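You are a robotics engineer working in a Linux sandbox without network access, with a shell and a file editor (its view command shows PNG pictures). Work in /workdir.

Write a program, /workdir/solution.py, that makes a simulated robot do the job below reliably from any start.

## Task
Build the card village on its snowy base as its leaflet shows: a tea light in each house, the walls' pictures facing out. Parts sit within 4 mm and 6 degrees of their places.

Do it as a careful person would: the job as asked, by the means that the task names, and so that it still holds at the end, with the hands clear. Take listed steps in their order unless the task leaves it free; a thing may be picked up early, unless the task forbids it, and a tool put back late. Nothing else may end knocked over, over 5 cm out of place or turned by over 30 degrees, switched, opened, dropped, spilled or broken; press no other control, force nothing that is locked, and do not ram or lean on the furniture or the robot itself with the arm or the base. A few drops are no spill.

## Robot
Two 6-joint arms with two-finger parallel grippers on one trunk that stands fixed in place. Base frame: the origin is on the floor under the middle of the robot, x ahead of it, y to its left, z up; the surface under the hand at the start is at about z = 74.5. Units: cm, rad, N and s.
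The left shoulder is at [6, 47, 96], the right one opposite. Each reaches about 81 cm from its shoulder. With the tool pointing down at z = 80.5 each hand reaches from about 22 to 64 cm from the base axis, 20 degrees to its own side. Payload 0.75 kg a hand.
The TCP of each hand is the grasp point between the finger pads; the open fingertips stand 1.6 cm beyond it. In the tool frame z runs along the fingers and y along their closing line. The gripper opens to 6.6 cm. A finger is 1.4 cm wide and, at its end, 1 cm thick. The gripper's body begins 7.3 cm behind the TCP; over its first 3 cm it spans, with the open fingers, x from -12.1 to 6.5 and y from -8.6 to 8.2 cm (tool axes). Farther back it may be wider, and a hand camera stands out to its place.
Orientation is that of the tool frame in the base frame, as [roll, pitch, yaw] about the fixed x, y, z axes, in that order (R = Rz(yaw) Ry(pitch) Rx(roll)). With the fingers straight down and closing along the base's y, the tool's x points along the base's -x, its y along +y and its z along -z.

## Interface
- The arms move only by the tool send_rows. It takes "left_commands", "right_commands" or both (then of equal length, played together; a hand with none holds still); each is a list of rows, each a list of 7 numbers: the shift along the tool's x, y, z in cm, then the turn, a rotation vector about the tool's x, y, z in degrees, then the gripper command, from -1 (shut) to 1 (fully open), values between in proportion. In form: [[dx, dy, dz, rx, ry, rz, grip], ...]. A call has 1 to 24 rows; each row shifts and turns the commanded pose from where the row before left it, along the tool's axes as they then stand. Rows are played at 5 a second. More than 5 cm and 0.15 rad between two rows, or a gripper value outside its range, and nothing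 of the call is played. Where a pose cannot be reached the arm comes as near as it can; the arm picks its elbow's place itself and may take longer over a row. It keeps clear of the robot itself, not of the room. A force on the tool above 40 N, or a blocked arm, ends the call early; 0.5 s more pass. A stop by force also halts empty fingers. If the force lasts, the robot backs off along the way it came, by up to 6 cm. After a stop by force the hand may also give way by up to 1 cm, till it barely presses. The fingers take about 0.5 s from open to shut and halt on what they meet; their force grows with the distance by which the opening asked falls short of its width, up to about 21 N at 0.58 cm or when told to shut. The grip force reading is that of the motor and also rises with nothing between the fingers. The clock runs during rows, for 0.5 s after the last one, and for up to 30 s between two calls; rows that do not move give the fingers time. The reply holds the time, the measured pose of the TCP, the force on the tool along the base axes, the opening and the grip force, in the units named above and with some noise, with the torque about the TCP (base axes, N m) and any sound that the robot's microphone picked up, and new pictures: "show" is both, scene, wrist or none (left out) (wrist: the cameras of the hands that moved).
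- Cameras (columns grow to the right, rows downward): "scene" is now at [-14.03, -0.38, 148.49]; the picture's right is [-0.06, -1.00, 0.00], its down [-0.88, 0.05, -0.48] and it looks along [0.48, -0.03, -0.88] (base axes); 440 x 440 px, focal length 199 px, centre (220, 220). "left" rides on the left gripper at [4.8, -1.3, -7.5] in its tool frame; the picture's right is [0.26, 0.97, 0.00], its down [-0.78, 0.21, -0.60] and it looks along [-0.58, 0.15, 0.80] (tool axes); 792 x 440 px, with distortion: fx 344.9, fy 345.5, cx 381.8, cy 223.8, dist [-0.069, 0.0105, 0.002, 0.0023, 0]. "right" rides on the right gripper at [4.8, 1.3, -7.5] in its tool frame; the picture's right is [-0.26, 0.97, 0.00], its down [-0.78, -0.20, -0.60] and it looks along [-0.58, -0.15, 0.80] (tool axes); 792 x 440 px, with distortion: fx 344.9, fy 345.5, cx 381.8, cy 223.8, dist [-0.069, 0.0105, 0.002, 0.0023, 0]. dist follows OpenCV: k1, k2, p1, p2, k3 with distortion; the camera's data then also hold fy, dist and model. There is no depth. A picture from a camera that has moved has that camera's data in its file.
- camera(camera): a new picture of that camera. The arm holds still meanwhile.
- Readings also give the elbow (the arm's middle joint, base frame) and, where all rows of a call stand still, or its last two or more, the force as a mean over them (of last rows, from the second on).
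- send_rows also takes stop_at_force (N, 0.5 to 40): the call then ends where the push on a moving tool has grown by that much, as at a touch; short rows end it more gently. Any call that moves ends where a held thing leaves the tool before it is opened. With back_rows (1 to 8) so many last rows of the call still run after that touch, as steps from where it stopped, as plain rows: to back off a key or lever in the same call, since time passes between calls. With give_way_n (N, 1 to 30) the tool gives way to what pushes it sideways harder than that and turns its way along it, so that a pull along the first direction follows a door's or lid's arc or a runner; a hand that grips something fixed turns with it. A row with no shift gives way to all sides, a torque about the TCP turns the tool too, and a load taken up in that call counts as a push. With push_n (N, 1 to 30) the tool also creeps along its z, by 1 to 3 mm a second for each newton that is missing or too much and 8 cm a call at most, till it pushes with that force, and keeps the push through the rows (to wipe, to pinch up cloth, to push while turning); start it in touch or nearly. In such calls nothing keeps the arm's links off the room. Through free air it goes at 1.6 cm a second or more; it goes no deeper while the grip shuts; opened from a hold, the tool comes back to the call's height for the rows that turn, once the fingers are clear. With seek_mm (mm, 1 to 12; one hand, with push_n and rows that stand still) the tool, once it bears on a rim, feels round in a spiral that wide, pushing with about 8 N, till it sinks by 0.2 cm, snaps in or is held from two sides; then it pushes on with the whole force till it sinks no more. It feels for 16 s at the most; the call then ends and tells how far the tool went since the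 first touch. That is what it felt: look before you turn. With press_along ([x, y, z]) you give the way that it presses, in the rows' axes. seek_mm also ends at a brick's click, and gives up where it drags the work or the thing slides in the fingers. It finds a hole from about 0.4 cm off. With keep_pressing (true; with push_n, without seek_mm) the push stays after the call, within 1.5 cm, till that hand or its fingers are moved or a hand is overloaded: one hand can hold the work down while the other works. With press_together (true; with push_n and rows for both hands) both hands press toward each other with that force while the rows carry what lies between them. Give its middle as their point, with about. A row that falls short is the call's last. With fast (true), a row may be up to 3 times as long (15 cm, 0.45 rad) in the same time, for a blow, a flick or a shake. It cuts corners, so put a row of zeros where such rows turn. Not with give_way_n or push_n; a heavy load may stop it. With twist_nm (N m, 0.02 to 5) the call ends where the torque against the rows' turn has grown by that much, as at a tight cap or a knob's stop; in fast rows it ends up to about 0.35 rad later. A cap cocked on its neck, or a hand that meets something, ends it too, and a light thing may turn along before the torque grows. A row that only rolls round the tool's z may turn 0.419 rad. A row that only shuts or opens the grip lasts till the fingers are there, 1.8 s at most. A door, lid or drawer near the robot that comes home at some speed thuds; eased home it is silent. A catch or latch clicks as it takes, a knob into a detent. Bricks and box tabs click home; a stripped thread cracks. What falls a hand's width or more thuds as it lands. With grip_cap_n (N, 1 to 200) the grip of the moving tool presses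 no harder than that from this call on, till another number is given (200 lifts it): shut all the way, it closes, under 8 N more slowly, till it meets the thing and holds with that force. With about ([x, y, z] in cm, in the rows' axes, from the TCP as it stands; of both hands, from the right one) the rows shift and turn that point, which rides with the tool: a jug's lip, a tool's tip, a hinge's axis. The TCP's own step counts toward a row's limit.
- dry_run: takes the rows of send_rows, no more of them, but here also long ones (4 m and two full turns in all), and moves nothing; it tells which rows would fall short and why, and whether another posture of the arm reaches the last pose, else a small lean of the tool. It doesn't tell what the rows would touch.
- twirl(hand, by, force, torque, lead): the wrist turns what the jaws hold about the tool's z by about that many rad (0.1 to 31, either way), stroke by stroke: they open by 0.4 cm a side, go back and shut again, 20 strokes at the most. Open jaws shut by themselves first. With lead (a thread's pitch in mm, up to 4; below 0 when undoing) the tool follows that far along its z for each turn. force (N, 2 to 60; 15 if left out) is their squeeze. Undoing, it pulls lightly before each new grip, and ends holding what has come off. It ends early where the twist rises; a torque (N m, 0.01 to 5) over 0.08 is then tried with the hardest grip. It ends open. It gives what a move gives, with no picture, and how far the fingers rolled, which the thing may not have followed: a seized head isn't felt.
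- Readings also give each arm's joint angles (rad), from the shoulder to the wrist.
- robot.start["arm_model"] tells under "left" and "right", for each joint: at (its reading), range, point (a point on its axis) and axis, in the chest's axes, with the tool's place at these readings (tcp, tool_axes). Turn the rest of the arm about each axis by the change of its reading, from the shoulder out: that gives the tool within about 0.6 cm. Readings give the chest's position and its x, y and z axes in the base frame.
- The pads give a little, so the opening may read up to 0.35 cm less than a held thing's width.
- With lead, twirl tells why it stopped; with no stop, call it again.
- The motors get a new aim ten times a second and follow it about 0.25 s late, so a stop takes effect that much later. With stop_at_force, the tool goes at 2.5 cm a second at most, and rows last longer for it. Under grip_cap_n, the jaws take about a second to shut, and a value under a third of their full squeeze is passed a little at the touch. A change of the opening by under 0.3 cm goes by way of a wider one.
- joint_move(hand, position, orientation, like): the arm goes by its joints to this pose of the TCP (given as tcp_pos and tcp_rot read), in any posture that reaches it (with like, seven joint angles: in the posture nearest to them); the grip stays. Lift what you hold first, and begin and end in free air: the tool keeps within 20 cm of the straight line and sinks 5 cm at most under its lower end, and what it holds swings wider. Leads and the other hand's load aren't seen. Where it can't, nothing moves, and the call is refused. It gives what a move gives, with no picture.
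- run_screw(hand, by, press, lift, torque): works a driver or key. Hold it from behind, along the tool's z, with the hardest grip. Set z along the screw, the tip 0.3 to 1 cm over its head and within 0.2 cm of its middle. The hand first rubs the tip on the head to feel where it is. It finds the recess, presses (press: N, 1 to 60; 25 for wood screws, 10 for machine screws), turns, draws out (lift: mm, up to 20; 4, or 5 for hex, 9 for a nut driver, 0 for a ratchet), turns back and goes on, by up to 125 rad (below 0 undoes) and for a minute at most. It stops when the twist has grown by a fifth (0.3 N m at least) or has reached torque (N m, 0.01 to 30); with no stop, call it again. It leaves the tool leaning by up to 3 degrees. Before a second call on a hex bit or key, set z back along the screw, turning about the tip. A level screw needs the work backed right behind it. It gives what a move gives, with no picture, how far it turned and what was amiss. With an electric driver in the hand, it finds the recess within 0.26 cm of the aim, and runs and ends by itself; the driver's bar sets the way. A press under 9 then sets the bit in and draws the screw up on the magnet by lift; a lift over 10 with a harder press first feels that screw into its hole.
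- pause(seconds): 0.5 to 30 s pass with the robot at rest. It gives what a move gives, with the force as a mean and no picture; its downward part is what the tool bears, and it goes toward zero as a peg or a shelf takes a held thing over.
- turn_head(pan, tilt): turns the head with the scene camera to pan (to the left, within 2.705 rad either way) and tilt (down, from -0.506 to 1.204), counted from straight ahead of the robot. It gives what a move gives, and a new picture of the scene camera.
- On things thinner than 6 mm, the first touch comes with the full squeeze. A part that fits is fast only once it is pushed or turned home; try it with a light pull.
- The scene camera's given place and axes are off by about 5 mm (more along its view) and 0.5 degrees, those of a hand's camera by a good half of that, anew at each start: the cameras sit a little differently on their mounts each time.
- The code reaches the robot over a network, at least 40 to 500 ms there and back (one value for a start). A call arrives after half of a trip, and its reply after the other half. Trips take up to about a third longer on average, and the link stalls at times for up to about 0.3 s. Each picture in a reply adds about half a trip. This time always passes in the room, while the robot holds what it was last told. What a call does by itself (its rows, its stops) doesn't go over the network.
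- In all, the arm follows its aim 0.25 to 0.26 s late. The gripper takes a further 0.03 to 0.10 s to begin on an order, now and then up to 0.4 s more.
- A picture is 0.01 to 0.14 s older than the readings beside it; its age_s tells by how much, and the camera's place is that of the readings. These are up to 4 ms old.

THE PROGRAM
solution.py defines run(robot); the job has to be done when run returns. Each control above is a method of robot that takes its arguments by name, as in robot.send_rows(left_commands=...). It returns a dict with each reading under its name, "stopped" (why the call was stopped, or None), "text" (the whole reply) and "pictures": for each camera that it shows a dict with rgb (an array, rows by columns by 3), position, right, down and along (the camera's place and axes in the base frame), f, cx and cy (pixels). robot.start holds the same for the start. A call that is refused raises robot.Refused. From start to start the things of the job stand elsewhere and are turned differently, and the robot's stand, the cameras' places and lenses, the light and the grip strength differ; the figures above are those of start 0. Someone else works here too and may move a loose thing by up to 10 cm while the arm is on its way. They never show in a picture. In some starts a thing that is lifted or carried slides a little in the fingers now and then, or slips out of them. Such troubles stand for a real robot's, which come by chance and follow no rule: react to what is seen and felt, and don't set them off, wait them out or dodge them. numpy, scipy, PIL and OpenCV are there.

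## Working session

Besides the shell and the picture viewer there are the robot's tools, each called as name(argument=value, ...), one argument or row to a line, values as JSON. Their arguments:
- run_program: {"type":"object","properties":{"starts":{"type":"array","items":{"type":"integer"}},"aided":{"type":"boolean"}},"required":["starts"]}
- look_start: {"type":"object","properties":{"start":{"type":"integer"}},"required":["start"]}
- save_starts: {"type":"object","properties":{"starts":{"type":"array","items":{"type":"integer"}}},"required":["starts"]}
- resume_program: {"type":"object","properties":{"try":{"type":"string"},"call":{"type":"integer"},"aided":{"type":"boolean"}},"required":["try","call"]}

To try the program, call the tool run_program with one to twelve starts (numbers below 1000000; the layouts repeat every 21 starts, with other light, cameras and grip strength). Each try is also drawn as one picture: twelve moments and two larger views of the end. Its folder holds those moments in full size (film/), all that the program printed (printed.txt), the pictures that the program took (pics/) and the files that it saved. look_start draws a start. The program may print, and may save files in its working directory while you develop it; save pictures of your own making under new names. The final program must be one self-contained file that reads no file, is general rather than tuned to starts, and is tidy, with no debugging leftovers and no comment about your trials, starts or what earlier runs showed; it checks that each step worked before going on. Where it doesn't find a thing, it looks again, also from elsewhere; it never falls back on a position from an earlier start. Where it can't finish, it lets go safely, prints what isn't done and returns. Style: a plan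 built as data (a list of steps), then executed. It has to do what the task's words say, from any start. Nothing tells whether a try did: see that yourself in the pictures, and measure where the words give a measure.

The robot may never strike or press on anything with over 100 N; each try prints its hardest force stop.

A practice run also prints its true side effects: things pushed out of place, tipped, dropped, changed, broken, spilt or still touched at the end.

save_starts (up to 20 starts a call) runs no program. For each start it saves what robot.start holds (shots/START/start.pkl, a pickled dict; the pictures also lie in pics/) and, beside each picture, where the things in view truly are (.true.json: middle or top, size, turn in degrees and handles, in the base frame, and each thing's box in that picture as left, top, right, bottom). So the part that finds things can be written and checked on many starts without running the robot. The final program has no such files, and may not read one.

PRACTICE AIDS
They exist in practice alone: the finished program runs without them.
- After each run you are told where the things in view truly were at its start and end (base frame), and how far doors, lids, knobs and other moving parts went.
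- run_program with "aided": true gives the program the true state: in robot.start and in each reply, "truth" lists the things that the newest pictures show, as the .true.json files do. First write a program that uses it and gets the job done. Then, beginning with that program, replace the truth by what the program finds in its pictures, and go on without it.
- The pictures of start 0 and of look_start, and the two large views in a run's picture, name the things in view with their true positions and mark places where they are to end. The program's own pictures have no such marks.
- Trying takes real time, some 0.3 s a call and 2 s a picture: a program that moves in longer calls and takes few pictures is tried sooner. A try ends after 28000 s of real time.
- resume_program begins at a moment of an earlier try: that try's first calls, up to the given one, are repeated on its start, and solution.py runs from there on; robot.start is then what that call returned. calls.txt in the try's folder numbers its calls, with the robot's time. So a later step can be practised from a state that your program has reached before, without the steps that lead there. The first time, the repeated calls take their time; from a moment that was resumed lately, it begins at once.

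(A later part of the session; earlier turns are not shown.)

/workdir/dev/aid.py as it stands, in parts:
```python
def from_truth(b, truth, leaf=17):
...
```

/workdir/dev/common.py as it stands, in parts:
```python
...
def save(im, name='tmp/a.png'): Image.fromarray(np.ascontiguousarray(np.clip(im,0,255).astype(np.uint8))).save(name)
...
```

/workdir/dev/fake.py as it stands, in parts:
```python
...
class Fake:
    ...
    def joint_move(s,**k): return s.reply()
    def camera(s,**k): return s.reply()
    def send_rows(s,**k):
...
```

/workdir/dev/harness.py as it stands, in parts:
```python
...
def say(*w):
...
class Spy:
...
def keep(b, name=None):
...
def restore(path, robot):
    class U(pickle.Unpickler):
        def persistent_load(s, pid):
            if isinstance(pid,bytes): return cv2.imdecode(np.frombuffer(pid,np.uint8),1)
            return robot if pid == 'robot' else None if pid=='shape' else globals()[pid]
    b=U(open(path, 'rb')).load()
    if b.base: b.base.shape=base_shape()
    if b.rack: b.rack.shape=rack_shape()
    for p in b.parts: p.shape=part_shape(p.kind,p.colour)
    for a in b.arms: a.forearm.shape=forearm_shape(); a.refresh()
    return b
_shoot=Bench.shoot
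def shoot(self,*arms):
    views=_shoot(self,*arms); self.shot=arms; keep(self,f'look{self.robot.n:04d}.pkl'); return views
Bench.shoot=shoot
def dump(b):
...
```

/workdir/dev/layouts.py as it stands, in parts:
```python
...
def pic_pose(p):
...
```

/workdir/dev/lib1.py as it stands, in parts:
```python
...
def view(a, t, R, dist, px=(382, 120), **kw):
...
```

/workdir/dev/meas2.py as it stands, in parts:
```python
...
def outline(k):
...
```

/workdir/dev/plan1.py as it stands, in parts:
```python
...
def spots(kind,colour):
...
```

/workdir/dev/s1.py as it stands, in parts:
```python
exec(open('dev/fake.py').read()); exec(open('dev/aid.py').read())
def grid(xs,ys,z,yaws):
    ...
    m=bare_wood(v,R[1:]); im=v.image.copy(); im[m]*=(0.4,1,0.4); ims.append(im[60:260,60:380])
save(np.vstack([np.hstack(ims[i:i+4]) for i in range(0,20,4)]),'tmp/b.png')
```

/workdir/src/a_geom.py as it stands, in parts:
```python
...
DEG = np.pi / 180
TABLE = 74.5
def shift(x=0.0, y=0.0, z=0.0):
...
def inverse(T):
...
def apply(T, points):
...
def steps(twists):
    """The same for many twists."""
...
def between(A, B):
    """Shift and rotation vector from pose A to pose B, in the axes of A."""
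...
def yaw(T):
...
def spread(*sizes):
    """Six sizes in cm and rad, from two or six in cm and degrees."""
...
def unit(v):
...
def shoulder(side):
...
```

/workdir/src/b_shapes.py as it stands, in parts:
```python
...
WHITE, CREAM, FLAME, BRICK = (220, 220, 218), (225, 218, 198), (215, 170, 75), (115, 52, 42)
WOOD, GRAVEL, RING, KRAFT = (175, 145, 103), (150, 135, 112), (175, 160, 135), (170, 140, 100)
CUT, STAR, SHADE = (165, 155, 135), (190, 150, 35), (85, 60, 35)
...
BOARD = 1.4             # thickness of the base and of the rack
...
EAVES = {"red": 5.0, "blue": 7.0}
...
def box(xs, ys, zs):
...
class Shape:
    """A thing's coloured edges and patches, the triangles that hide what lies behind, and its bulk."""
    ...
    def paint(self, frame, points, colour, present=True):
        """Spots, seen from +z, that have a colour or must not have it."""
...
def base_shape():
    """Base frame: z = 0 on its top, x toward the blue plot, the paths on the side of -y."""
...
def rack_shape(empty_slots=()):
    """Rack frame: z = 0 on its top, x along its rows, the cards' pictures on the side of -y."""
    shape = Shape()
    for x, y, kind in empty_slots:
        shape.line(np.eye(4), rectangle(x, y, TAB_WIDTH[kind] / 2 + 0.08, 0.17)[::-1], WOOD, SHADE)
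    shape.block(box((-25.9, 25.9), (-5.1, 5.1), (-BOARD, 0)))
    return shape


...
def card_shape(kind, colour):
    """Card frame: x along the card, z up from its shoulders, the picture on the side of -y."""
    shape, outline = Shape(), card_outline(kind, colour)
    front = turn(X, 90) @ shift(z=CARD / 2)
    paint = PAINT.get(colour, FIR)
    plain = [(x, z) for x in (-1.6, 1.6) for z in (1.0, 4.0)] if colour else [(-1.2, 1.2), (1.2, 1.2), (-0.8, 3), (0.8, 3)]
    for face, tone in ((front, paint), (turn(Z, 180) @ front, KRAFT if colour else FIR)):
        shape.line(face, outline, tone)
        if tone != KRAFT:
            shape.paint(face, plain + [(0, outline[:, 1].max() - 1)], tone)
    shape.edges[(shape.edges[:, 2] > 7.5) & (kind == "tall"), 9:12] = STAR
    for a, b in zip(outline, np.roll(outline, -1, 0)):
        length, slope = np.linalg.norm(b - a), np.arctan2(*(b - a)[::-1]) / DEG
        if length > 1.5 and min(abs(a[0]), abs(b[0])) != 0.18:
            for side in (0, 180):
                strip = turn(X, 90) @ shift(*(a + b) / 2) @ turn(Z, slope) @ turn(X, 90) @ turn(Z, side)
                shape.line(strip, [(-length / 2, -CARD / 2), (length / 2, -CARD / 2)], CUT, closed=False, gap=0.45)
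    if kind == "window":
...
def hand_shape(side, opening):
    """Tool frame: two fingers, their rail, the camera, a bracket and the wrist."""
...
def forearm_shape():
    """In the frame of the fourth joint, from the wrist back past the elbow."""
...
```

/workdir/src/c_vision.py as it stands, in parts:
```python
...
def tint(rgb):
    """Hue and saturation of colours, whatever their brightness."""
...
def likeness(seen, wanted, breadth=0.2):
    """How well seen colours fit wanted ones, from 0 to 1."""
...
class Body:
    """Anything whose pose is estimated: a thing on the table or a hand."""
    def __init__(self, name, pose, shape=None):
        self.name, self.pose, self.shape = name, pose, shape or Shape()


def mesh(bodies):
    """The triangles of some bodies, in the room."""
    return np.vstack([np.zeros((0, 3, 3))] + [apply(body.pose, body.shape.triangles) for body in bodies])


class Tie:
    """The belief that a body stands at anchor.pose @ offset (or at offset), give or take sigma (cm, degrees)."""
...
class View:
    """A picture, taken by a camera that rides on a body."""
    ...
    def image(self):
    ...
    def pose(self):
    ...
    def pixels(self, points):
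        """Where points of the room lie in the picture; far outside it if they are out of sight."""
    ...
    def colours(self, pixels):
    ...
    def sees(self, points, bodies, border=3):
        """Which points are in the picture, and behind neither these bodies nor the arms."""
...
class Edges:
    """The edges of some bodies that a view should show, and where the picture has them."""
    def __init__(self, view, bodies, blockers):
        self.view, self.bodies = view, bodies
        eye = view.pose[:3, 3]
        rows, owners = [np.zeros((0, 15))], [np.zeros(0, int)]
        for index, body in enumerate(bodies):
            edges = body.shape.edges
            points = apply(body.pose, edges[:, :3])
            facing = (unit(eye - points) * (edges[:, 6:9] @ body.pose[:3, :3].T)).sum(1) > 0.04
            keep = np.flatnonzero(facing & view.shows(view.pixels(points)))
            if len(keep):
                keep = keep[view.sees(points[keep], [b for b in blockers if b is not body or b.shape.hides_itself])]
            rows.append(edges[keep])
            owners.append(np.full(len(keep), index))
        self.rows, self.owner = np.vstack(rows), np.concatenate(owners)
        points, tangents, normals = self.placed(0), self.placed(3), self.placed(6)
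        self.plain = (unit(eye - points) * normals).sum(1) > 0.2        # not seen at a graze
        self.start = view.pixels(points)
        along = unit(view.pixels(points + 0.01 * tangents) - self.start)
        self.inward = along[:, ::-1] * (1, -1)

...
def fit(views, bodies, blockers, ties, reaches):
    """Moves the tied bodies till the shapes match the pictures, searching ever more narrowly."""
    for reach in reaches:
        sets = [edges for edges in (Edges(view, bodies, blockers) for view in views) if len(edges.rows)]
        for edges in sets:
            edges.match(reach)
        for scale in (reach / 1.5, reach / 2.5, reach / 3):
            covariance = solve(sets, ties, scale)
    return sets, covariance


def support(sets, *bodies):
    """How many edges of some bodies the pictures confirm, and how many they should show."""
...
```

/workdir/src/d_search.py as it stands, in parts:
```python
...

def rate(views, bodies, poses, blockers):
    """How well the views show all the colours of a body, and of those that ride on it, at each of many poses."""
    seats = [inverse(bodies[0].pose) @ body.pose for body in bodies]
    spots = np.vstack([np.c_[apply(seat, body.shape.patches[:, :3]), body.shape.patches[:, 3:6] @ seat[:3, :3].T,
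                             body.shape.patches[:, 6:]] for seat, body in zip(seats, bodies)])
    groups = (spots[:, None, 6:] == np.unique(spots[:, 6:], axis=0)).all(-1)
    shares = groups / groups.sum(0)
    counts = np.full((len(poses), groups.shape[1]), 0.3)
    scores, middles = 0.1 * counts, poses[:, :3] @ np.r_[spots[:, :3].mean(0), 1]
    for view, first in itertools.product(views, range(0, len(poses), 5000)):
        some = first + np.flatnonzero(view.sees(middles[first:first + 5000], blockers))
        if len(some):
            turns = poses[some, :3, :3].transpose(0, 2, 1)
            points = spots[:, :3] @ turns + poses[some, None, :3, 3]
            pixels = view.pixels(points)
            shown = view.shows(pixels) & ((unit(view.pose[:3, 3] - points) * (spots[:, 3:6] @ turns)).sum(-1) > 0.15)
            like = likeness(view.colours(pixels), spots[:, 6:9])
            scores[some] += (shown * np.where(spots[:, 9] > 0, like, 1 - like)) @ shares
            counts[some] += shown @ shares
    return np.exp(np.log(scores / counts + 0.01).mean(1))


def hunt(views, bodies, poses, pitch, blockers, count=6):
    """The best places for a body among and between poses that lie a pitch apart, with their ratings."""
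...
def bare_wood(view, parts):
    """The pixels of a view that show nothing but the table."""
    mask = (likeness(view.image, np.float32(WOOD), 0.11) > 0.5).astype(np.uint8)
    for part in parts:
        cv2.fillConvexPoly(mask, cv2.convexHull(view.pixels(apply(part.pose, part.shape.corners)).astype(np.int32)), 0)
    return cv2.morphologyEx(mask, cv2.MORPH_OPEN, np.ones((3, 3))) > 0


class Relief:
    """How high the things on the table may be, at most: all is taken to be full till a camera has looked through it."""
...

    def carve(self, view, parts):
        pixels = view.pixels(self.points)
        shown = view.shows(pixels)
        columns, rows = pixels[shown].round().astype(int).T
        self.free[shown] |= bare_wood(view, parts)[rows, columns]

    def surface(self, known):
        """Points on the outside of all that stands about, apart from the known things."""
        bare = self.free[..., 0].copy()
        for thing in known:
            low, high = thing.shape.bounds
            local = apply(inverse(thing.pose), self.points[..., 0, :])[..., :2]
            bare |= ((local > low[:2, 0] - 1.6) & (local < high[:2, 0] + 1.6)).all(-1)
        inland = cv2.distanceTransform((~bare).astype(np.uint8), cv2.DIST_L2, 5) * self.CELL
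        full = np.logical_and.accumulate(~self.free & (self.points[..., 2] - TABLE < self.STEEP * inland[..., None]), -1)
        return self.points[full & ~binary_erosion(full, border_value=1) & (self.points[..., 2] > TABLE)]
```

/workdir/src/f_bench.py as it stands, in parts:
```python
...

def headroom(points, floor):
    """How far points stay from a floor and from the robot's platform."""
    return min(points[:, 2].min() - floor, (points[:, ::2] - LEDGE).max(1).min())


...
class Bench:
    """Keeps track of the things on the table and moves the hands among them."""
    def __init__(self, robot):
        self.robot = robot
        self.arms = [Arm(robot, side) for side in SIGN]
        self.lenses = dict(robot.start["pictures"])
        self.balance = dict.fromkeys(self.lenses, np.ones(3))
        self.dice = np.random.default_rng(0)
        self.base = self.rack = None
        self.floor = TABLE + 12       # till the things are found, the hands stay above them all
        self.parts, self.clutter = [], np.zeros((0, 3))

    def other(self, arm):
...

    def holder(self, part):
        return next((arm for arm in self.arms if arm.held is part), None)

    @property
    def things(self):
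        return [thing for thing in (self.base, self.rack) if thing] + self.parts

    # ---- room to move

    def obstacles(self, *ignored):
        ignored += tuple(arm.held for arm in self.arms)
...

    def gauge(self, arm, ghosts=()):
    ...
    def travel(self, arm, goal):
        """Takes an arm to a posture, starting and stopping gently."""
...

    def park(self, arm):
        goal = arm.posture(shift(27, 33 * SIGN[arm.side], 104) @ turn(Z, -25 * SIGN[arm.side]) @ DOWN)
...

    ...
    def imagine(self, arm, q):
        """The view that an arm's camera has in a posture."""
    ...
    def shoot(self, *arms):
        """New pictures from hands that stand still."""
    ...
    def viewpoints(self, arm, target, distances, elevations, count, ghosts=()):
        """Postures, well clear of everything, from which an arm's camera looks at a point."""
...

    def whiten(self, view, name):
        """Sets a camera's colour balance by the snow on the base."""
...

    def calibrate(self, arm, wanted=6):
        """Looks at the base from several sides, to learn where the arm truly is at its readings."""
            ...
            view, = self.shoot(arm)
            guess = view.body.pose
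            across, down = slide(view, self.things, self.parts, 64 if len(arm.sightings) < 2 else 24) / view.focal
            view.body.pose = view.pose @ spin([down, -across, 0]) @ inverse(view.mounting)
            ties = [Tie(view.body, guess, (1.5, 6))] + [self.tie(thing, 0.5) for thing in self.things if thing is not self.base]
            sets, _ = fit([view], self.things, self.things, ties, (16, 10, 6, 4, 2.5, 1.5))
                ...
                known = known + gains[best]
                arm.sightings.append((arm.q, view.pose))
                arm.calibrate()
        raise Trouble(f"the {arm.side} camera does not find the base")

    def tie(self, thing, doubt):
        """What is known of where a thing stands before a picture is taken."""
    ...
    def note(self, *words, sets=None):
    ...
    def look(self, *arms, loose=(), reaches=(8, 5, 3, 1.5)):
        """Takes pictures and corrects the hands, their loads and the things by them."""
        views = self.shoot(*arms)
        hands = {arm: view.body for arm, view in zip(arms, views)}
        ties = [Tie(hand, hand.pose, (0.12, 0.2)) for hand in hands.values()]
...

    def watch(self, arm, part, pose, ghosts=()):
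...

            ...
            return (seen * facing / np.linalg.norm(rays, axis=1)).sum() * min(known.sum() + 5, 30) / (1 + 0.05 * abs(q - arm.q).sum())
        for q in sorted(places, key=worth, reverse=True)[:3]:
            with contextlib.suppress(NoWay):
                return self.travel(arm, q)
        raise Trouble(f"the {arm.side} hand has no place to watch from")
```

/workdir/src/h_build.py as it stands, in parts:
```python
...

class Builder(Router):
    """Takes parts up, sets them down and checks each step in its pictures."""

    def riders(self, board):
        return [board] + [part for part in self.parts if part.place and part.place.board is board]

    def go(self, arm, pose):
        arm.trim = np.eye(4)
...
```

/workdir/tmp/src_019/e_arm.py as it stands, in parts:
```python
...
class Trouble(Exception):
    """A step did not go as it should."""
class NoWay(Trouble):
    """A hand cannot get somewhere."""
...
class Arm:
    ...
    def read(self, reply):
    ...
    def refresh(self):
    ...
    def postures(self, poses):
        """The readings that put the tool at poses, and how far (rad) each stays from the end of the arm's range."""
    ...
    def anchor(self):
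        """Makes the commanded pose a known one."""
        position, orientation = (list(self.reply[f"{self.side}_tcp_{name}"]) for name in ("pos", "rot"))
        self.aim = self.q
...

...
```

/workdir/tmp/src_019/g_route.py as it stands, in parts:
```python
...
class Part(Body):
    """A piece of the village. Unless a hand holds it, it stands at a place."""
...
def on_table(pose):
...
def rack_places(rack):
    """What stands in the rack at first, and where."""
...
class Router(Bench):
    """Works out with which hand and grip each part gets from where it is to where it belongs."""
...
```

```bash
cd /workdir; cat > dev/s2.py <<'EOF'
exec(open('dev/fake.py').read()); exec(open('dev/aid.py').read())
ims=[]
for s in (0,2,5,10,13,17):
    F=Fake(s); b=Router(F); from_truth(b,F.start['truth']); p=F.start['pictures']['scene']
    arms=[x for a in b.arms for x in (a.hand,a.forearm)]
    v=View(p,Body('head',pic_pose(p)),np.eye(4),1.0,arms)
    fit([v],b.things,b.things,[Tie(v.body,v.body.pose,(0.6,0.6))],(4,2.5,1.5)); b.whiten(v,'scene')
    v=View(p,v.body,np.eye(4),b.balance['scene'],arms); out={}
    for t in b.things:
        P=t.shape.patches
        if not len(P): continue
        pts=apply(t.pose,P[:,:3]); ok=v.sees(pts,[x for x in b.things if x is not t])&((unit(v.pose[:3,3]-pts)*(P[:,3:6]@t.pose[:3,:3].T)).sum(1)>0.15)
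        c=v.colours(v.pixels(pts)[None])[0]
        for r,x in zip(P[ok],c[ok]): out.setdefault((getattr(t,'kind','base').replace('door','wall').replace('gable','wall').replace('window','wall'),tuple(r[6:].astype(int).tolist())),[]).append(x)
    print(s,*[f"{k} {np.median(x,0).round().astype(int)} {likeness(np.array(x),np.array(k[1][:3])).mean():.2f}\n" for k,x in out.items()])
    c=v.pixels(b.rack.pose[:3,3]).astype(int); ims.append(cv2.resize(v.image[c[1]-30:c[1]+50,c[0]-80:c[0]+80],None,fx=4,fy=4,interpolation=cv2.INTER_CUBIC))
save(np.vstack([np.hstack(ims[i:i+2]) for i in range(0,6,2)]),'tmp/b.png')
EOF
python dev/s2.py | head -48
```

```text
Traceback (most recent call last):
  File "/workdir/dev/s2.py", line 7, in <module>
    fit([v],b.things,b.things,[Tie(v.body,v.body.pose,(0.6,0.6))],(4,2.5,1.5)); b.whiten(v,'scene')
                                                                                ~~~~~~~~^^^^^^^^^^^
  File "/workdir/src/f_bench.py", line 147, in whiten
    self.balance[name] = view.balance * WHITE / np.percentile(view.colours(view.pixels(points)[None])[0], 65, axis=0)
                         ~~~~~~~~~~~~~^~~~~~~
TypeError: can't multiply sequence by non-int of type 'float'
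```

View /workdir/tmp/b.png

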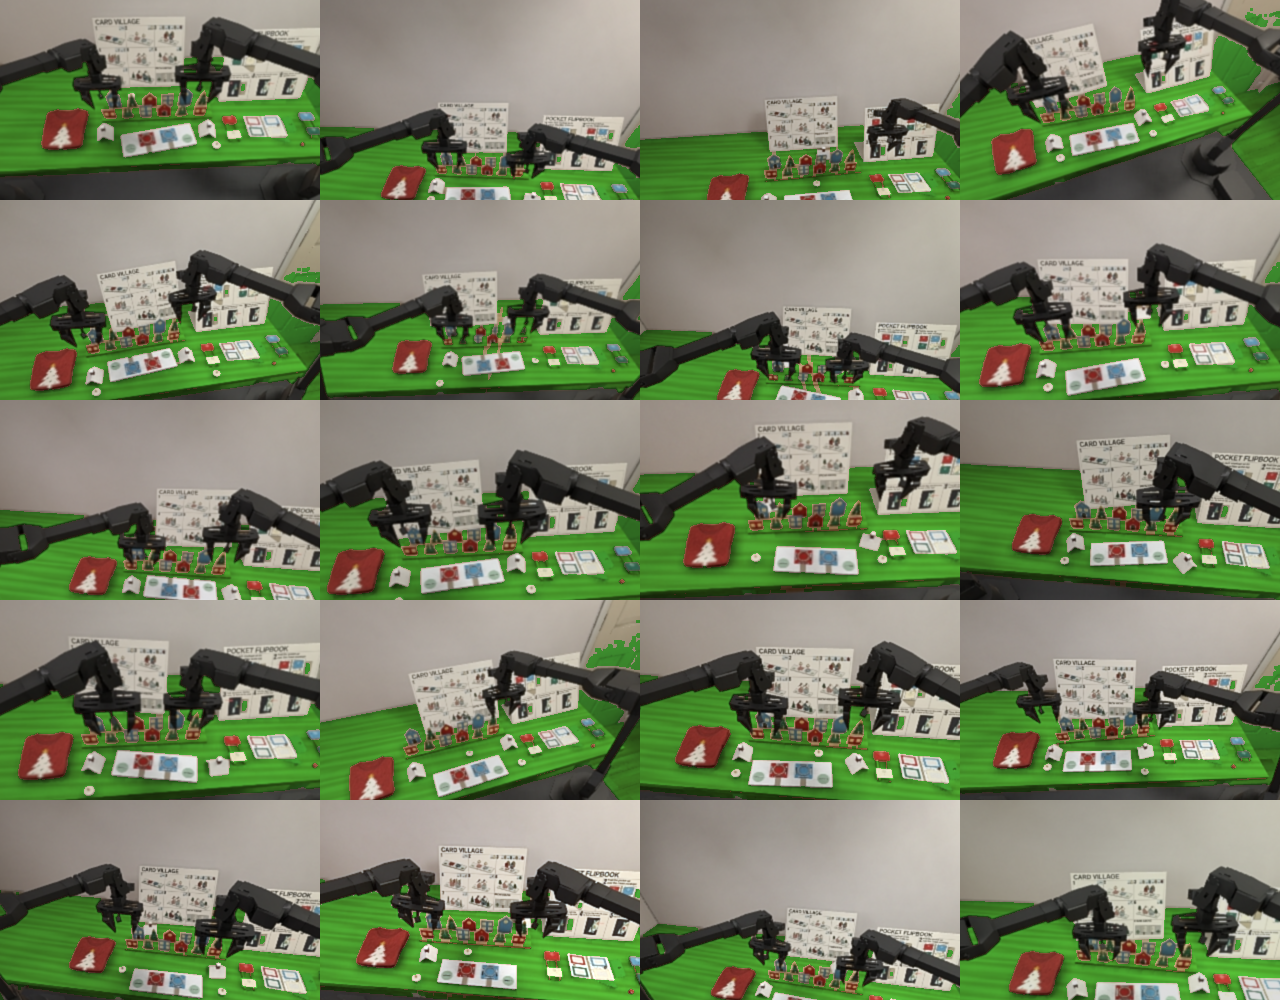

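```bash
cd /workdir; sed -i 's/np.eye(4),1.0,arms/np.eye(4),np.ones(3),arms/' dev/s2.py; python dev/s2.py | head -48
```

```text
0 ('base', (220, 220, 218, 1)) [204 202 199] 1.00
 ('base', (165, 38, 34, 1)) [117  56  47] 0.46
 ('base', (145, 178, 148, 1)) [146 163 145] 0.90
 ('base', (75, 135, 175, 1)) [ 98 133 154] 0.67
 ('wall', (165, 38, 34, 1)) [105  55  35] 0.32
 ('short', (38, 108, 60, 1)) [55 66 39] 0.21
 ('wall', (75, 135, 175, 1)) [88 88 85] 0.23
 ('tall', (38, 108, 60, 1)) [77 67 40] 0.11
 ('light', (225, 218, 198, 1)) [215 202 178] 0.97
 ('light', (225, 218, 198, 0)) [174 148 109] 0.64
 ('roof', (220, 220, 218, 1)) [192 183 170] 0.95
 ('roof', (220, 220, 218, 0)) [157 134  98] 0.41
 ('roof', (115, 52, 42, 1)) [122 115 108] 0.18
 ('light', (215, 170, 75, 1)) [187 174 151] 0.21

2 ('base', (220, 220, 218, 1)) [219 216 214] 1.00
 ('base', (165, 38, 34, 1)) [131  50  42] 0.66
 ('base', (145, 178, 148, 1)) [154 171 153] 0.89
 ('base', (75, 135, 175, 1)) [ 84 116 136] 0.72
 ('wall', (165, 38, 34, 1)) [95 44 25] 0.39
 ('short', (38, 108, 60, 1)) [46 59 32] 0.21
 ('wall', (75, 135, 175, 1)) [89 85 76] 0.22
 ('tall', (38, 108, 60, 1)) [64 59 34] 0.12
 ('light', (225, 218, 198, 1)) [195 182 163] 0.98
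 ('light', (215, 170, 75, 1)) [175 156 128] 0.28
 ('light', (225, 218, 198, 0)) [144 119  86] 0.55
 ('roof', (220, 220, 218, 1)) [186 178 172] 0.95
 ('roof', (220, 220, 218, 0)) [154 127  94] 0.38
 ('roof', (115, 52, 42, 1)) [95 80 71] 0.29

5 ('base', (220, 220, 218, 1)) [211 211 205] 1.00
 ('base', (165, 38, 34, 1)) [146  72  62] 0.40
 ('base', (145, 178, 148, 1)) [156 171 156] 0.88
 ('base', (75, 135, 175, 1)) [ 88 120 139] 0.63
 ('wall', (165, 38, 34, 1)) [107  69  44] 0.24
 ('short', (38, 108, 60, 1)) [64 68 36] 0.13
 ('wall', (75, 135, 175, 1)) [89 91 83] 0.17
 ('tall', (38, 108, 60, 1)) [87 72 45] 0.06
 ('light', (225, 218, 198, 1)) [206 195 174] 0.98
 ('light', (215, 170, 75, 1)) [180 168 145] 0.21
 ('light', (225, 218, 198, 0)) [165 139 103] 0.59
 ('roof', (220, 220, 218, 1)) [192 184 170] 0.93
 ('roof', (220, 220, 218, 0)) [164 137 101] 0.41
 ('roof', (115, 52, 42, 1)) [123 119 114] 0.15

10 ('base', (220, 220, 218, 1)) [216 215 213] 1.00
 ('base', (165, 38, 34, 1)) [127  51  45] 0.64
 ('base', (145, 178, 148, 1)) [154 172 154] 0.90
```

View /workdir/tmp/b.png

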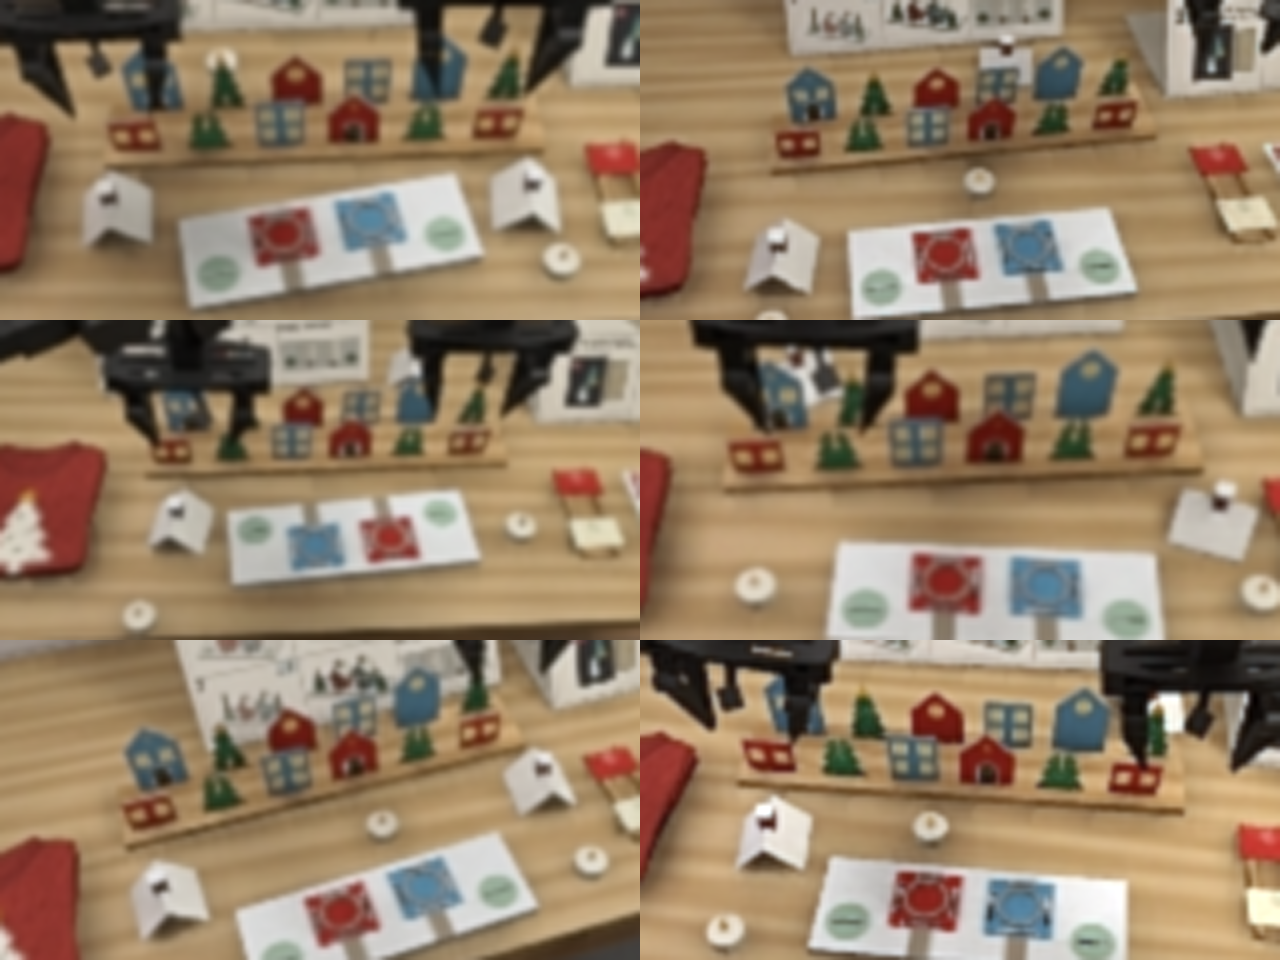

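```bash
cd /workdir; python - <<'EOF'
def sub(f,a,b,n=1):
    s=open(f).read(); assert s.count(a)>=1,(f,a); assert n==0 or s.count(a)==n,(f,a,s.count(a)); open(f,'w').write(s.replace(a,b))
f='src/d_search.py'
sub(f,'''def rate(''','''def leaning(seen, wanted):
    """How clearly seen colours are wanted ones, even if blurred into the wood of the table, from 0 to 1."""
    have, want = tint(seen) - tint(WOOD), tint(wanted) - tint(WOOD)
    size = np.linalg.norm(want, axis=-1)
    part = np.clip((have * want).sum(-1) / size ** 2, 0, 1.1)
    astray = ((have - part[..., None] * want) ** 2).sum(-1) / (0.07 + 0.2 * size) ** 2
    level = np.log((seen.max(-1) + 5) / (wanted.max(-1) + 5))
    return np.clip(2 * part - 0.35, 0, 1) * np.exp(-0.5 * (astray + (np.maximum(abs(level + 0.3) - 0.55, 0) / 0.25) ** 2))


def rate(''')
sub(f,'likeness(view.colours(pixels), spots[:, 6:9])','leaning(view.colours(pixels), spots[:, 6:9])')
sub(f,"np.float32(WOOD), 0.11) > 0.5","np.float32(WOOD), 0.1) > 0.5")
sub('src/b_shapes.py','(175, 145, 103)','(170, 140, 100)')
sub('src/b_shapes.py','WOOD, GRAVEL, RING, KRAFT = (170, 140, 100), (150, 135, 112), (175, 160, 135), (170, 140, 100)','WOOD, GRAVEL, RING, KRAFT = (175, 145, 102), (150, 135, 112), (175, 160, 135), (170, 140, 100)')
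EOF
python dev/s1.py 2>&1 | sed 's/np.float64//g; s/np.int64//g' | cut -d'|' -f2,1 | sed 's/\[[0-9. ]*\] \[[0-9. ]*\] |/|/'
```

```text
0 [(0.69), (0.66), (0.47)] ((485), (772)) [-0.6  0.  -0.2] | [(0.25), (0.18), (0.18)] ((796), (1670)) [-0.6 -0.2 -0.1] 3
1 [(0.7), (0.69), (0.57)] ((508), (772)) [-0.3  0.7  0.6] | [(0.21), (0.18), (0.17)] ((526), (1201)) [-0.5  0.8  0.4] 3
2 [(0.75), (0.62), (0.6)] ((490), (772)) [ 0.7 -0.3 -0.5] | [(0.28), (0.24), (0.18)] ((1045), (1883)) [ 1.  -0.5 -0.1] 4
3 [(0.65), (0.65), (0.57)] ((486), (772)) [ 0.8  0.8 -0.1] | [(0.22), (0.21), (0.17)] ((710), (1585)) [0.8 0.9 0. ] 4
4 [(0.72), (0.6), (0.58)] ((497), (772)) [ 0.7 -1.3 -0.5] | [(0.27), (0.25), (0.21)] ((808), (1653)) [-0.8  1.7 -0.2] 4
5 [(0.65), (0.59), (0.58)] ((472), (772)) [-0.1 -1.1  0. ] | [(0.2), (0.17), (0.17)] ((175), (484)) [ 5.7 -2.1 68.5] 4
6 [(0.74), (0.72), (0.67)] ((501), (772)) [ 0.1  0.8 -0.1] | [(0.19), (0.18), (0.18)] ((180), (625)) [ -1.   -7.4 -79.1] 3
7 [(0.72), (0.71), (0.61)] ((469), (772)) [0.1 1.  0.2] | [(0.24), (0.24), (0.16)] ((827), (1650)) [-0.2  1.1  0.8] 3
8 [(0.7), (0.64), (0.54)] ((469), (772)) [0.2 0.2 0.4] | [(0.23), (0.2), (0.18)] ((670), (1569)) [-0.2 -0.5  0.5] 3
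9 [(0.73), (0.72), (0.55)] ((476), (772)) [-0.6 -0.4 -0.3] | [(0.26), (0.19), (0.18)] ((741), (1648)) [-0.6 -0.7 -0.2] 3
10 [(0.75), (0.75), (0.6)] ((486), (772)) [-0.   0.1  0.5] | [(0.26), (0.23), (0.16)] ((823), (1674)) [-0.1  0.2  0.3] 3
11 [(0.74), (0.71), (0.62)] ((475), (772)) [-0.2 -0.4  0.8] | [(0.27), (0.27), (0.19)] ((880), (1713)) [-0.1 -0.7  0.5] 4
12 [(0.74), (0.73), (0.72)] ((486), (772)) [-0.5  0.4  0.1] | [(0.26), (0.19), (0.18)] ((649), (1457)) [-0.4  0.4 -0.3] 4
13 [(0.73), (0.71), (0.64)] ((492), (772)) [0.2 1.1 1. ] | [(0.26), (0.26), (0.16)] ((959), (1838)) [0.  1.3 0.7] 5
14 [(0.76), (0.75), (0.75)] ((499), (772)) [ 0.8 -1.1  0.1] | [(0.33), (0.32), (0.21)] ((871), (1620)) [ 1.  -1.2  0.2] 4
15 [(0.74), (0.74), (0.73)] ((489), (772)) [-0.9  0.8  0.8] | [(0.31), (0.29), (0.21)] ((880), (1606)) [-0.9  1.1  0.5] 4
16 [(0.76), (0.73), (0.7)] ((494), (772)) [-0.1  0.6  1. ] | [(0.27), (0.25), (0.18)] ((744), (1497)) [-0.2  0.8  0.9] 4
17 [(0.78), (0.74), (0.52)] ((500), (772)) [-1.  -0.8  0.4] | [(0.38), (0.29), (0.29)] ((1019), (1668)) [-1.1 -1.   0.4] 4
18 [(0.72), (0.58), (0.36)] ((492), (772)) [-0.   0.4  0.9] | [(0.25), (0.21), (0.2)] ((796), (1621)) [-0.   0.3  0.7] 4
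19 [(0.77), (0.75), (0.68)] ((471), (772)) [-0.3  0.3  0.9] | [(0.3), (0.27), (0.17)] ((622), (1246)) [-0.3  0.4  0.5] 4
```

```bash
cd /workdir; python - <<'EOF'
def sub(f,a,b,n=1):
    s=open(f).read(); assert s.count(a)>=1,(f,a); assert n==0 or s.count(a)==n,(f,a,s.count(a)); open(f,'w').write(s.replace(a,b))
sub('src/d_search.py','scores, middles = 0.1 * counts,','scores, middles = 0.02 * counts,')
sub('src/b_shapes.py','''    plain = [(x, z) for x in (-1.6, 1.6) for z in (1.0, 4.0)] if colour else [(-1.2, 1.2), (1.2, 1.2), (-0.8, 3), (0.8, 3)]
''','''    plain = {"door": [(-2.2, 1.2), (2.2, 1.2), (-2.1, 3.2), (2.1, 3.2), (0, EAVES.get(colour, 0) + 0.6)],
             "gable": [(-1.6, 1.4), (1.6, 1.4), (0, 2.4), (-1.6, 3.6), (1.6, 3.6)],
             "window": [(-1.4, 0.7), (1.4, 0.7), (0, 1.0), (0, 3.7)],
             "short": [(-1.2, 1.0), (1.2, 1.0), (0, 1.6), (-0.8, 3), (0.8, 3)],
             "tall": [(-1.2, 1.4), (1.2, 1.4), (0, 3.6), (0, 4.8), (0, 6.2)]}[kind]
''')
sub('src/b_shapes.py','shape.paint(face, plain + [(0, outline[:, 1].max() - 1)], tone)','shape.paint(face, plain, tone)')
EOF
python dev/s1.py 2>&1 | sed 's/np.float64//g; s/np.int64//g' | cut -d'|' -f2
```

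```text
 [(0.34), (0.31), (0.13)] ((792), (1670)) [-0.6 -0.2 -0.1] 3
 [(0.27), (0.13), (0.13)] ((527), (1202)) [-0.5  0.8  0.4] 3
 [(0.37), (0.33), (0.29)] ((1043), (1883)) [ 1.  -0.5 -0.1] 4
 [(0.29), (0.28), (0.18)] ((716), (1583)) [ 0.8  0.9 -0. ] 3
 [(0.35), (0.3), (0.15)] ((811), (1654)) [-0.8  1.7 -0.2] 3
 [(0.21), (0.15), (0.12)] ((559), (1368)) [ 0.2  1.2 -0.4] 3
 [(0.23), (0.17), (0.14)] ((531), (1153)) [0.2 0.8 0.2] 3
 [(0.33), (0.28), (0.14)] ((829), (1651)) [-0.2  1.1  0.8] 3
 [(0.31), (0.23), (0.15)] ((669), (1571)) [-0.2 -0.5  0.5] 3
 [(0.34), (0.22), (0.14)] ((744), (1647)) [-0.6 -0.7 -0.2] 3
 [(0.34), (0.26), (0.13)] ((822), (1674)) [-0.1  0.2  0.3] 3
 [(0.4), (0.39), (0.21)] ((878), (1714)) [-0.1 -0.7  0.5] 3
 [(0.33), (0.27), (0.14)] ((648), (1457)) [-0.4  0.4 -0.4] 3
 [(0.35), (0.34), (0.2)] ((960), (1838)) [0.  1.3 0.7] 3
 [(0.45), (0.43), (0.33)] ((871), (1620)) [ 1.  -1.2  0.2] 3
 [(0.4), (0.36), (0.17)] ((881), (1605)) [-0.9  1.1  0.5] 3
 [(0.35), (0.31), (0.15)] ((742), (1497)) [-0.2  0.8  0.9] 4
 [(0.47), (0.38), (0.26)] ((1020), (1667)) [-1.1 -1.   0.4] 3
 [(0.33), (0.33), (0.16)] ((801), (1621)) [-0.   0.3  0.7] 3
 [(0.4), (0.35), (0.15)] ((616), (1244)) [-0.3  0.4  0.5] 3
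```

```bash
cd /workdir; mv src/h_build.py src/i_build.py; python - <<'EOF'
def sub(f,a,b,n=1):
    s=open(f).read(); assert s.count(a)>=1,(f,a); assert n==0 or s.count(a)==n,(f,a,s.count(a)); open(f,'w').write(s.replace(a,b))
f='src/f_bench.py'
s=open(f).read(); a=s.index('    def whiten('); b=s.index('    def calibrate(')
s=s[:a]+'''    def rebalance(self, view, name, points, colour):
        """Sets a camera's colour balance by points that mostly have a known colour."""
        points = points[view.sees(points, self.parts)]
        if len(points) >= 5:
            seen = np.percentile(view.colours(view.pixels(points)[None])[0], 60, axis=0)
            view.balance = self.balance[name] = view.balance * colour / seen
            del view.image

    def whiten(self, view, name):
        spots = self.base.shape.patches
        self.rebalance(view, name, apply(self.base.pose, spots[(spots[:, 6:9] == WHITE).all(1), :3]), WHITE)

'''+s[b:]
open(f,'w').write(s)
sub(f,'''            guess = view.body.pose
''','''            guess = view.body.pose
            if first:
                self.rebalance(view, arm.side, TABLETOP, WOOD)
''')
sub(f,'''                arm.sightings.append((arm.q, view.pose))
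''','''                self.views.append(view)
                arm.sightings.append((arm.q, view.pose))
''')
sub(f,'''        self.parts, self.clutter = [], np.zeros((0, 3))
''','''        self.parts, self.views, self.clutter = [], [], np.zeros((0, 3))
''')
sub(f,'''

def headroom(''','''TABLETOP = box(range(27, 77, 3), range(-51, 52, 3), [TABLE + 1])


def headroom(''')
sub(f,'''    # ---- room to move
''','''    def riders(self, thing):
        """A thing and all that stands on it."""
        return [thing] + [part for part in self.parts if part.place and part.place.board is thing]

    # ---- room to move
''')
sub('src/i_build.py','''    def riders(self, board):
        return [board] + [part for part in self.parts if part.place and part.place.board is board]

''','')
sub('src/i_build.py','class Builder(Router)','class Builder(Surveyor)')
sub('src/c_vision.py','''        self.name, self.pose, self.shape = name, pose, shape or Shape()
''','''        self.name, self.pose, self.shape = name, pose, shape or Shape()

    def covers(self, points, margin):
        """Which points lie over or under the body, or within a margin of that."""
        low, high = self.shape.bounds
        local = apply(inverse(self.pose), points)[..., :2]
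        return ((local > low[:2, 0] - margin) & (local < high[:2, 0] + margin)).all(-1)
''')
sub('src/c_vision.py','''            if len(keep):''','''            if len(keep):''')
sub('src/c_vision.py','''        sets = [edges for edges in (Edges(view, bodies, blockers) for view in views) if len(edges.rows)]
        for edges in sets:''','''        sets = [edges for edges in (Edges(view, bodies, blockers) for view in views) if len(edges.rows)]
        for edges in sets:''')
sub('src/d_search.py','''        bare = self.free[..., 0].copy()
        for thing in known:
            low, high = thing.shape.bounds
            local = apply(inverse(thing.pose), self.points[..., 0, :])[..., :2]
            bare |= ((local > low[:2, 0] - 1.6) & (local < high[:2, 0] + 1.6)).all(-1)
''','''        bare = np.any([self.free[..., 0]] + [thing.covers(self.points[..., 0, :], 1.6) for thing in known], axis=0)
''')
sub('src/d_search.py','''    def carve(self, view, parts):
''','''    def carve(self, view, parts):
''')
EOF
cat > src/h_survey.py <<'EOF'


# ---------------------------------------------------------------- finding the things

LOOSE = ("light", "light", "roof", "roof")
YAWS = {"base": range(0, 360, 8), "rack": range(0, 360, 5), "roof": range(0, 180, 15), "light": [0]}


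class Surveyor(Router):
    """Finds the things on the table, and finds them again when they have moved."""

    def overlook(self, pan=0.0):
        """A new view from the head."""
        picture = self.robot.turn_head(pan=pan, tilt=1.0)["pictures"]["scene"]
        pose = shift(*picture["position"])
        pose[:3, :3] = Rotation.from_matrix(np.transpose([picture[axis] for axis in ("right", "down", "along")])).as_matrix()
        arms = [Body(b.name, b.pose, b.shape) for arm in self.arms for b in (arm.hand, arm.forearm)]
        return View(picture, Body("head", pose), np.eye(4), self.balance["scene"], arms)

    def stand(self, thing, pose):
        """Takes a thing, with all that is on it, to stand on the table at a pose."""
        for part in self.riders(thing)[1:]:
            part.pose = pose @ inverse(thing.pose) @ part.pose
        thing.pose = pose
        if isinstance(thing, Part):
            thing.place = on_table(pose)

    def find(self, thing, views, spots):
        """Searches pictures for a thing that stands on the table near one of some spots; tells whether it was found."""
        riders, before, pitch = self.riders(thing), thing.pose, 1.0 if thing.name == "light" else 1.5
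        others = [other for other in self.things if other not in riders]
        grid = box(*(np.arange(low - 2, high + 2, pitch) for low, high in zip(spots.min(0)[:2], spots.max(0)[:2])),
                   [TABLE if isinstance(thing, Part) else TABLE + BOARD])
        for other in others:
            grid = grid[~other.covers(grid, 0.5)]
        yaws, finds = YAWS[thing.name], []
        poses = steps(np.array([[*spot, 0, 0, angle * DEG] for spot in grid for angle in yaws]))
        for rating, pose in hunt(views, riders, poses, spread(pitch, pitch, 0, 0, 0, np.ptp(yaws[:2])), others):
            self.stand(thing, pose)
            sets, _ = fit(views, riders, riders + others, [self.tie(body, 1) for body in riders], (6, 4, 2.5, 1.5))
            good, total = support(sets, *riders)
            self.note("candidate", thing.name, rating, good, total, between(np.eye(4), thing.pose)[[0, 1, 5]] / (1, 1, DEG))
            if rating > 0.15 and good > max(30, 0.35 * total):
                finds.append((good * good / total, thing.pose))
        self.stand(thing, max(finds, key=lambda find: find[0])[1] if finds else before)
        return bool(finds)

    def scan(self, arm, spots):
        """Adds a view from where an arm's camera sees most of those spots that have been seen least."""
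        def seen(view):
            return view.sees(spots, self.parts, 10) * np.minimum(35 / np.linalg.norm(spots - view.pose[:3, 3], axis=1), 1) ** 2
        need = 0.25 ** sum(map(seen, self.views), np.zeros(len(spots)))
        odds = need * np.exp(-np.linalg.norm(spots - shoulder(arm.side), axis=1) / 20)
        places = [q for target in self.dice.choice(spots, 5, p=odds / odds.sum())
                  for q in self.viewpoints(arm, target, (24, 44), (45, 90), 10)]
        self.visit_one(arm, sorted(places, key=lambda q: -need @ seen(self.imagine(arm, q))))
        self.look(arm)
        self.views += self.latest

    def find_boards(self):
        """Finds the base and the rack from the head; returns the view that shows them."""
        for pan in (0.0, 0.4, -0.4):
            self.base, self.rack, self.parts = Body("base", np.eye(4), base_shape()), None, []
            view = self.overlook(pan)
            self.rebalance(view, "scene", TABLETOP, WOOD)
            if self.find(self.base, [view], TABLETOP):
                self.whiten(view, "scene")
                self.rack = Body("rack", np.eye(4), rack_shape())
                self.parts = [Part(*card) for card in rack_places(self.rack)]
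                if self.find(self.rack, [view], TABLETOP):
                    return view
        raise Trouble("the base and the rack are not in sight")

    def survey(self):
        """Finds everything, calibrates both arms and maps what else stands about."""
        for arm in self.arms:
            arm.anchor()
            self.park(arm)
        relief, missing = Relief(), list(LOOSE)
        self.views = [self.find_boards()]
        spots = TABLETOP[self.rack.covers(TABLETOP, 28) & (abs(TABLETOP[:, 1] - self.rack.pose[1, 3]) < 42)]

        def chart(views):
            for view in views:
                relief.carve(view, self.parts)
            self.clutter = relief.surface(self.things)
        chart(self.views)
        for arm in self.arms:
            self.calibrate(arm)
            chart(self.views)
            for _ in range(3):
                self.scan(arm, spots)
                chart(self.latest)
            self.park(arm)
        self.relief = relief; self.note("views")
        for arm in self.arms * 3:
            for kind in missing[:]:
                part = Part(kind, None, on_table(np.eye(4)))
                if self.find(part, self.views, spots):
                    self.parts.append(part)
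                    missing.remove(kind)
            if not missing:
                break
            self.scan(arm, spots)
            chart(self.latest)
            self.park(arm)
        chart([])
        self.floor = TABLE
EOF
python - <<'EOF'
def sub(f,a,b,n=1):
    s=open(f).read(); assert s.count(a)>=1,(f,a); assert n==0 or s.count(a)==n,(f,a,s.count(a)); open(f,'w').write(s.replace(a,b))
f='/workdir/src/f_bench.py'
sub(f,'''        for q in sorted(places, key=worth, reverse=True)[:3]:
            with contextlib.suppress(NoWay):
                return self.travel(arm, q)
        raise Trouble(f"the {arm.side} hand has no place to watch from")
''','''        self.visit_one(arm, sorted(places, key=worth, reverse=True))
''')
sub(f,'''    def park(self, arm):''','''    def visit_one(self, arm, postures):
        """Takes an arm to the first of some viewing postures that it can get to."""
        for q in postures[:3]:
            with contextlib.suppress(NoWay):
                return self.travel(arm, q)
        raise NoWay(f"the {arm.side} hand has no place to look from")

    def park(self, arm):''')
sub(f,'''        views = self.shoot(*arms)
        hands =''','''        views = self.latest = self.shoot(*arms)
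        hands =''')
f='/workdir/dev/harness.py'
sub(f,'''def shoot(self,*arms):
    views=_shoot(self,*arms); self.shot=arms; keep(self,f'look{self.robot.n:04d}.pkl'); return views''','''def shoot(self,*arms):
    views=_shoot(self,*arms); self.shot=arms; v,l,r=self.views,getattr(self,'latest',[]),getattr(self,'relief',None); self.views=self.latest=[]; self.relief=None
    keep(self,f'look{self.robot.n:04d}.pkl'); self.views,self.latest,self.relief=v,l,r; return views''')
sub(f,'''    for a in b.arms: a.forearm.shape=forearm_shape(); a.refresh()
''','''    for a in b.arms: a.forearm.shape=forearm_shape(); a.refresh()
    for v in getattr(b,'views',[])+getattr(b,'latest',[]):
        v.__dict__.pop('image',None)
        for x in v.arms: x.shape=forearm_shape() if 'forearm' in x.name else hand_shape(x.name.split()[0],6.6)
''')
EOF
cat > dev/e16.py <<'EOF'

def run(robot):
    robot=Spy(robot); b=Builder(robot)
    try:
        b.survey()
    except Exception as e:
        say(traceback.format_exc()); print(repr(e))
    finally:
        keep(b,'survey.pkl'); print([(p.name,p.pose[:2,3].round(1).tolist(),round(yaw(p.pose))) for p in b.things if p.name in YAWS],len(b.clutter)); dump(b)
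EOF
dev/mk.sh e16; sed -i 's/    def camera(s,\*\*k): return s.reply()/    def camera(s,**k): return s.reply()\n    def turn_head(s,**k): return s.reply()/' dev/fake.py
cat > dev/s3.py <<'EOF'
exec(open('dev/fake.py').read()); exec(open('dev/harness.py').read()); exec(open('dev/e16.py').read())
Bench.calibrate=lambda s,a: None
F=Fake(int(sys.argv[1])); os.makedirs('tmp/d',exist_ok=True); os.chdir('tmp/d'); run(F)
EOF
time python dev/s3.py 17; head -30 tmp/d/notes.txt
```

```text
ok
[('base', [33.0, 5.9], -90), ('rack', [53.8, 9.3], -90)] 607
calls 60 real 87 pic 0 move 0 cpu 111 MB 230
6 candidate base 0.74 499 772 [33.09 6.02 -90.56]
6 candidate base 0.71 500 772 [33.09 6.02 -90.56]
6 candidate base 0.71 500 772 [33.09 6.02 -90.56]
6 candidate base 0.70 499 772 [33.09 6.02 -90.55]
6 candidate base 0.55 499 772 [33.09 6.01 -90.60]
6 candidate base 0.31 172 772 [34.78 15.49 82.96]
6 candidate rack 0.47 1080 1835 [53.95 9.19 -89.66]
6 candidate rack 0.47 1081 1835 [53.95 9.19 -89.65]
6 candidate rack 0.47 1079 1835 [53.95 9.19 -89.65]
6 candidate rack 0.35 1081 1835 [53.96 9.19 -89.71]
6 candidate rack 0.22 615 1843 [55.52 9.42 -94.53]
6 candidate rack 0.14 287 1930 [51.86 -1.93 -47.23]
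30 views
30 candidate light 0.42 37 144 [64.65 -8.35 0.01]
30 candidate light 0.40 41 220 [65.39 45.97 -0.00]
30 candidate light 0.38 24 104 [61.11 -8.75 0.00]
30 candidate light 0.38 40 144 [37.89 30.08 -0.00]
30 candidate light 0.37 49 144 [28.82 30.85 0.00]
30 candidate light 0.36 18 219 [47.63 -7.02 -0.00]
30 candidate light 0.42 37 144 [64.65 -8.35 0.01]
30 candidate light 0.40 41 220 [65.39 45.97 -0.00]
30 candidate light 0.38 24 104 [61.11 -8.75 0.00]
30 candidate light 0.38 40 144 [37.89 30.08 -0.00]
30 candidate light 0.37 49 144 [28.82 30.85 0.00]
30 candidate light 0.36 18 219 [47.63 -7.02 -0.00]
30 candidate roof 0.59 70 316 [38.58 51.17 -174.76]
30 candidate roof 0.53 48 281 [38.67 50.70 82.18]
30 candidate roof 0.49 49 567 [44.69 -5.33 19.23]
30 candidate roof 0.48 50 392 [28.98 -12.43 -2.06]
30 candidate roof 0.47 56 298 [48.42 52.39 74.93]
real	1m28.628s
user	1m48.910s
sys	0m1.973s
```

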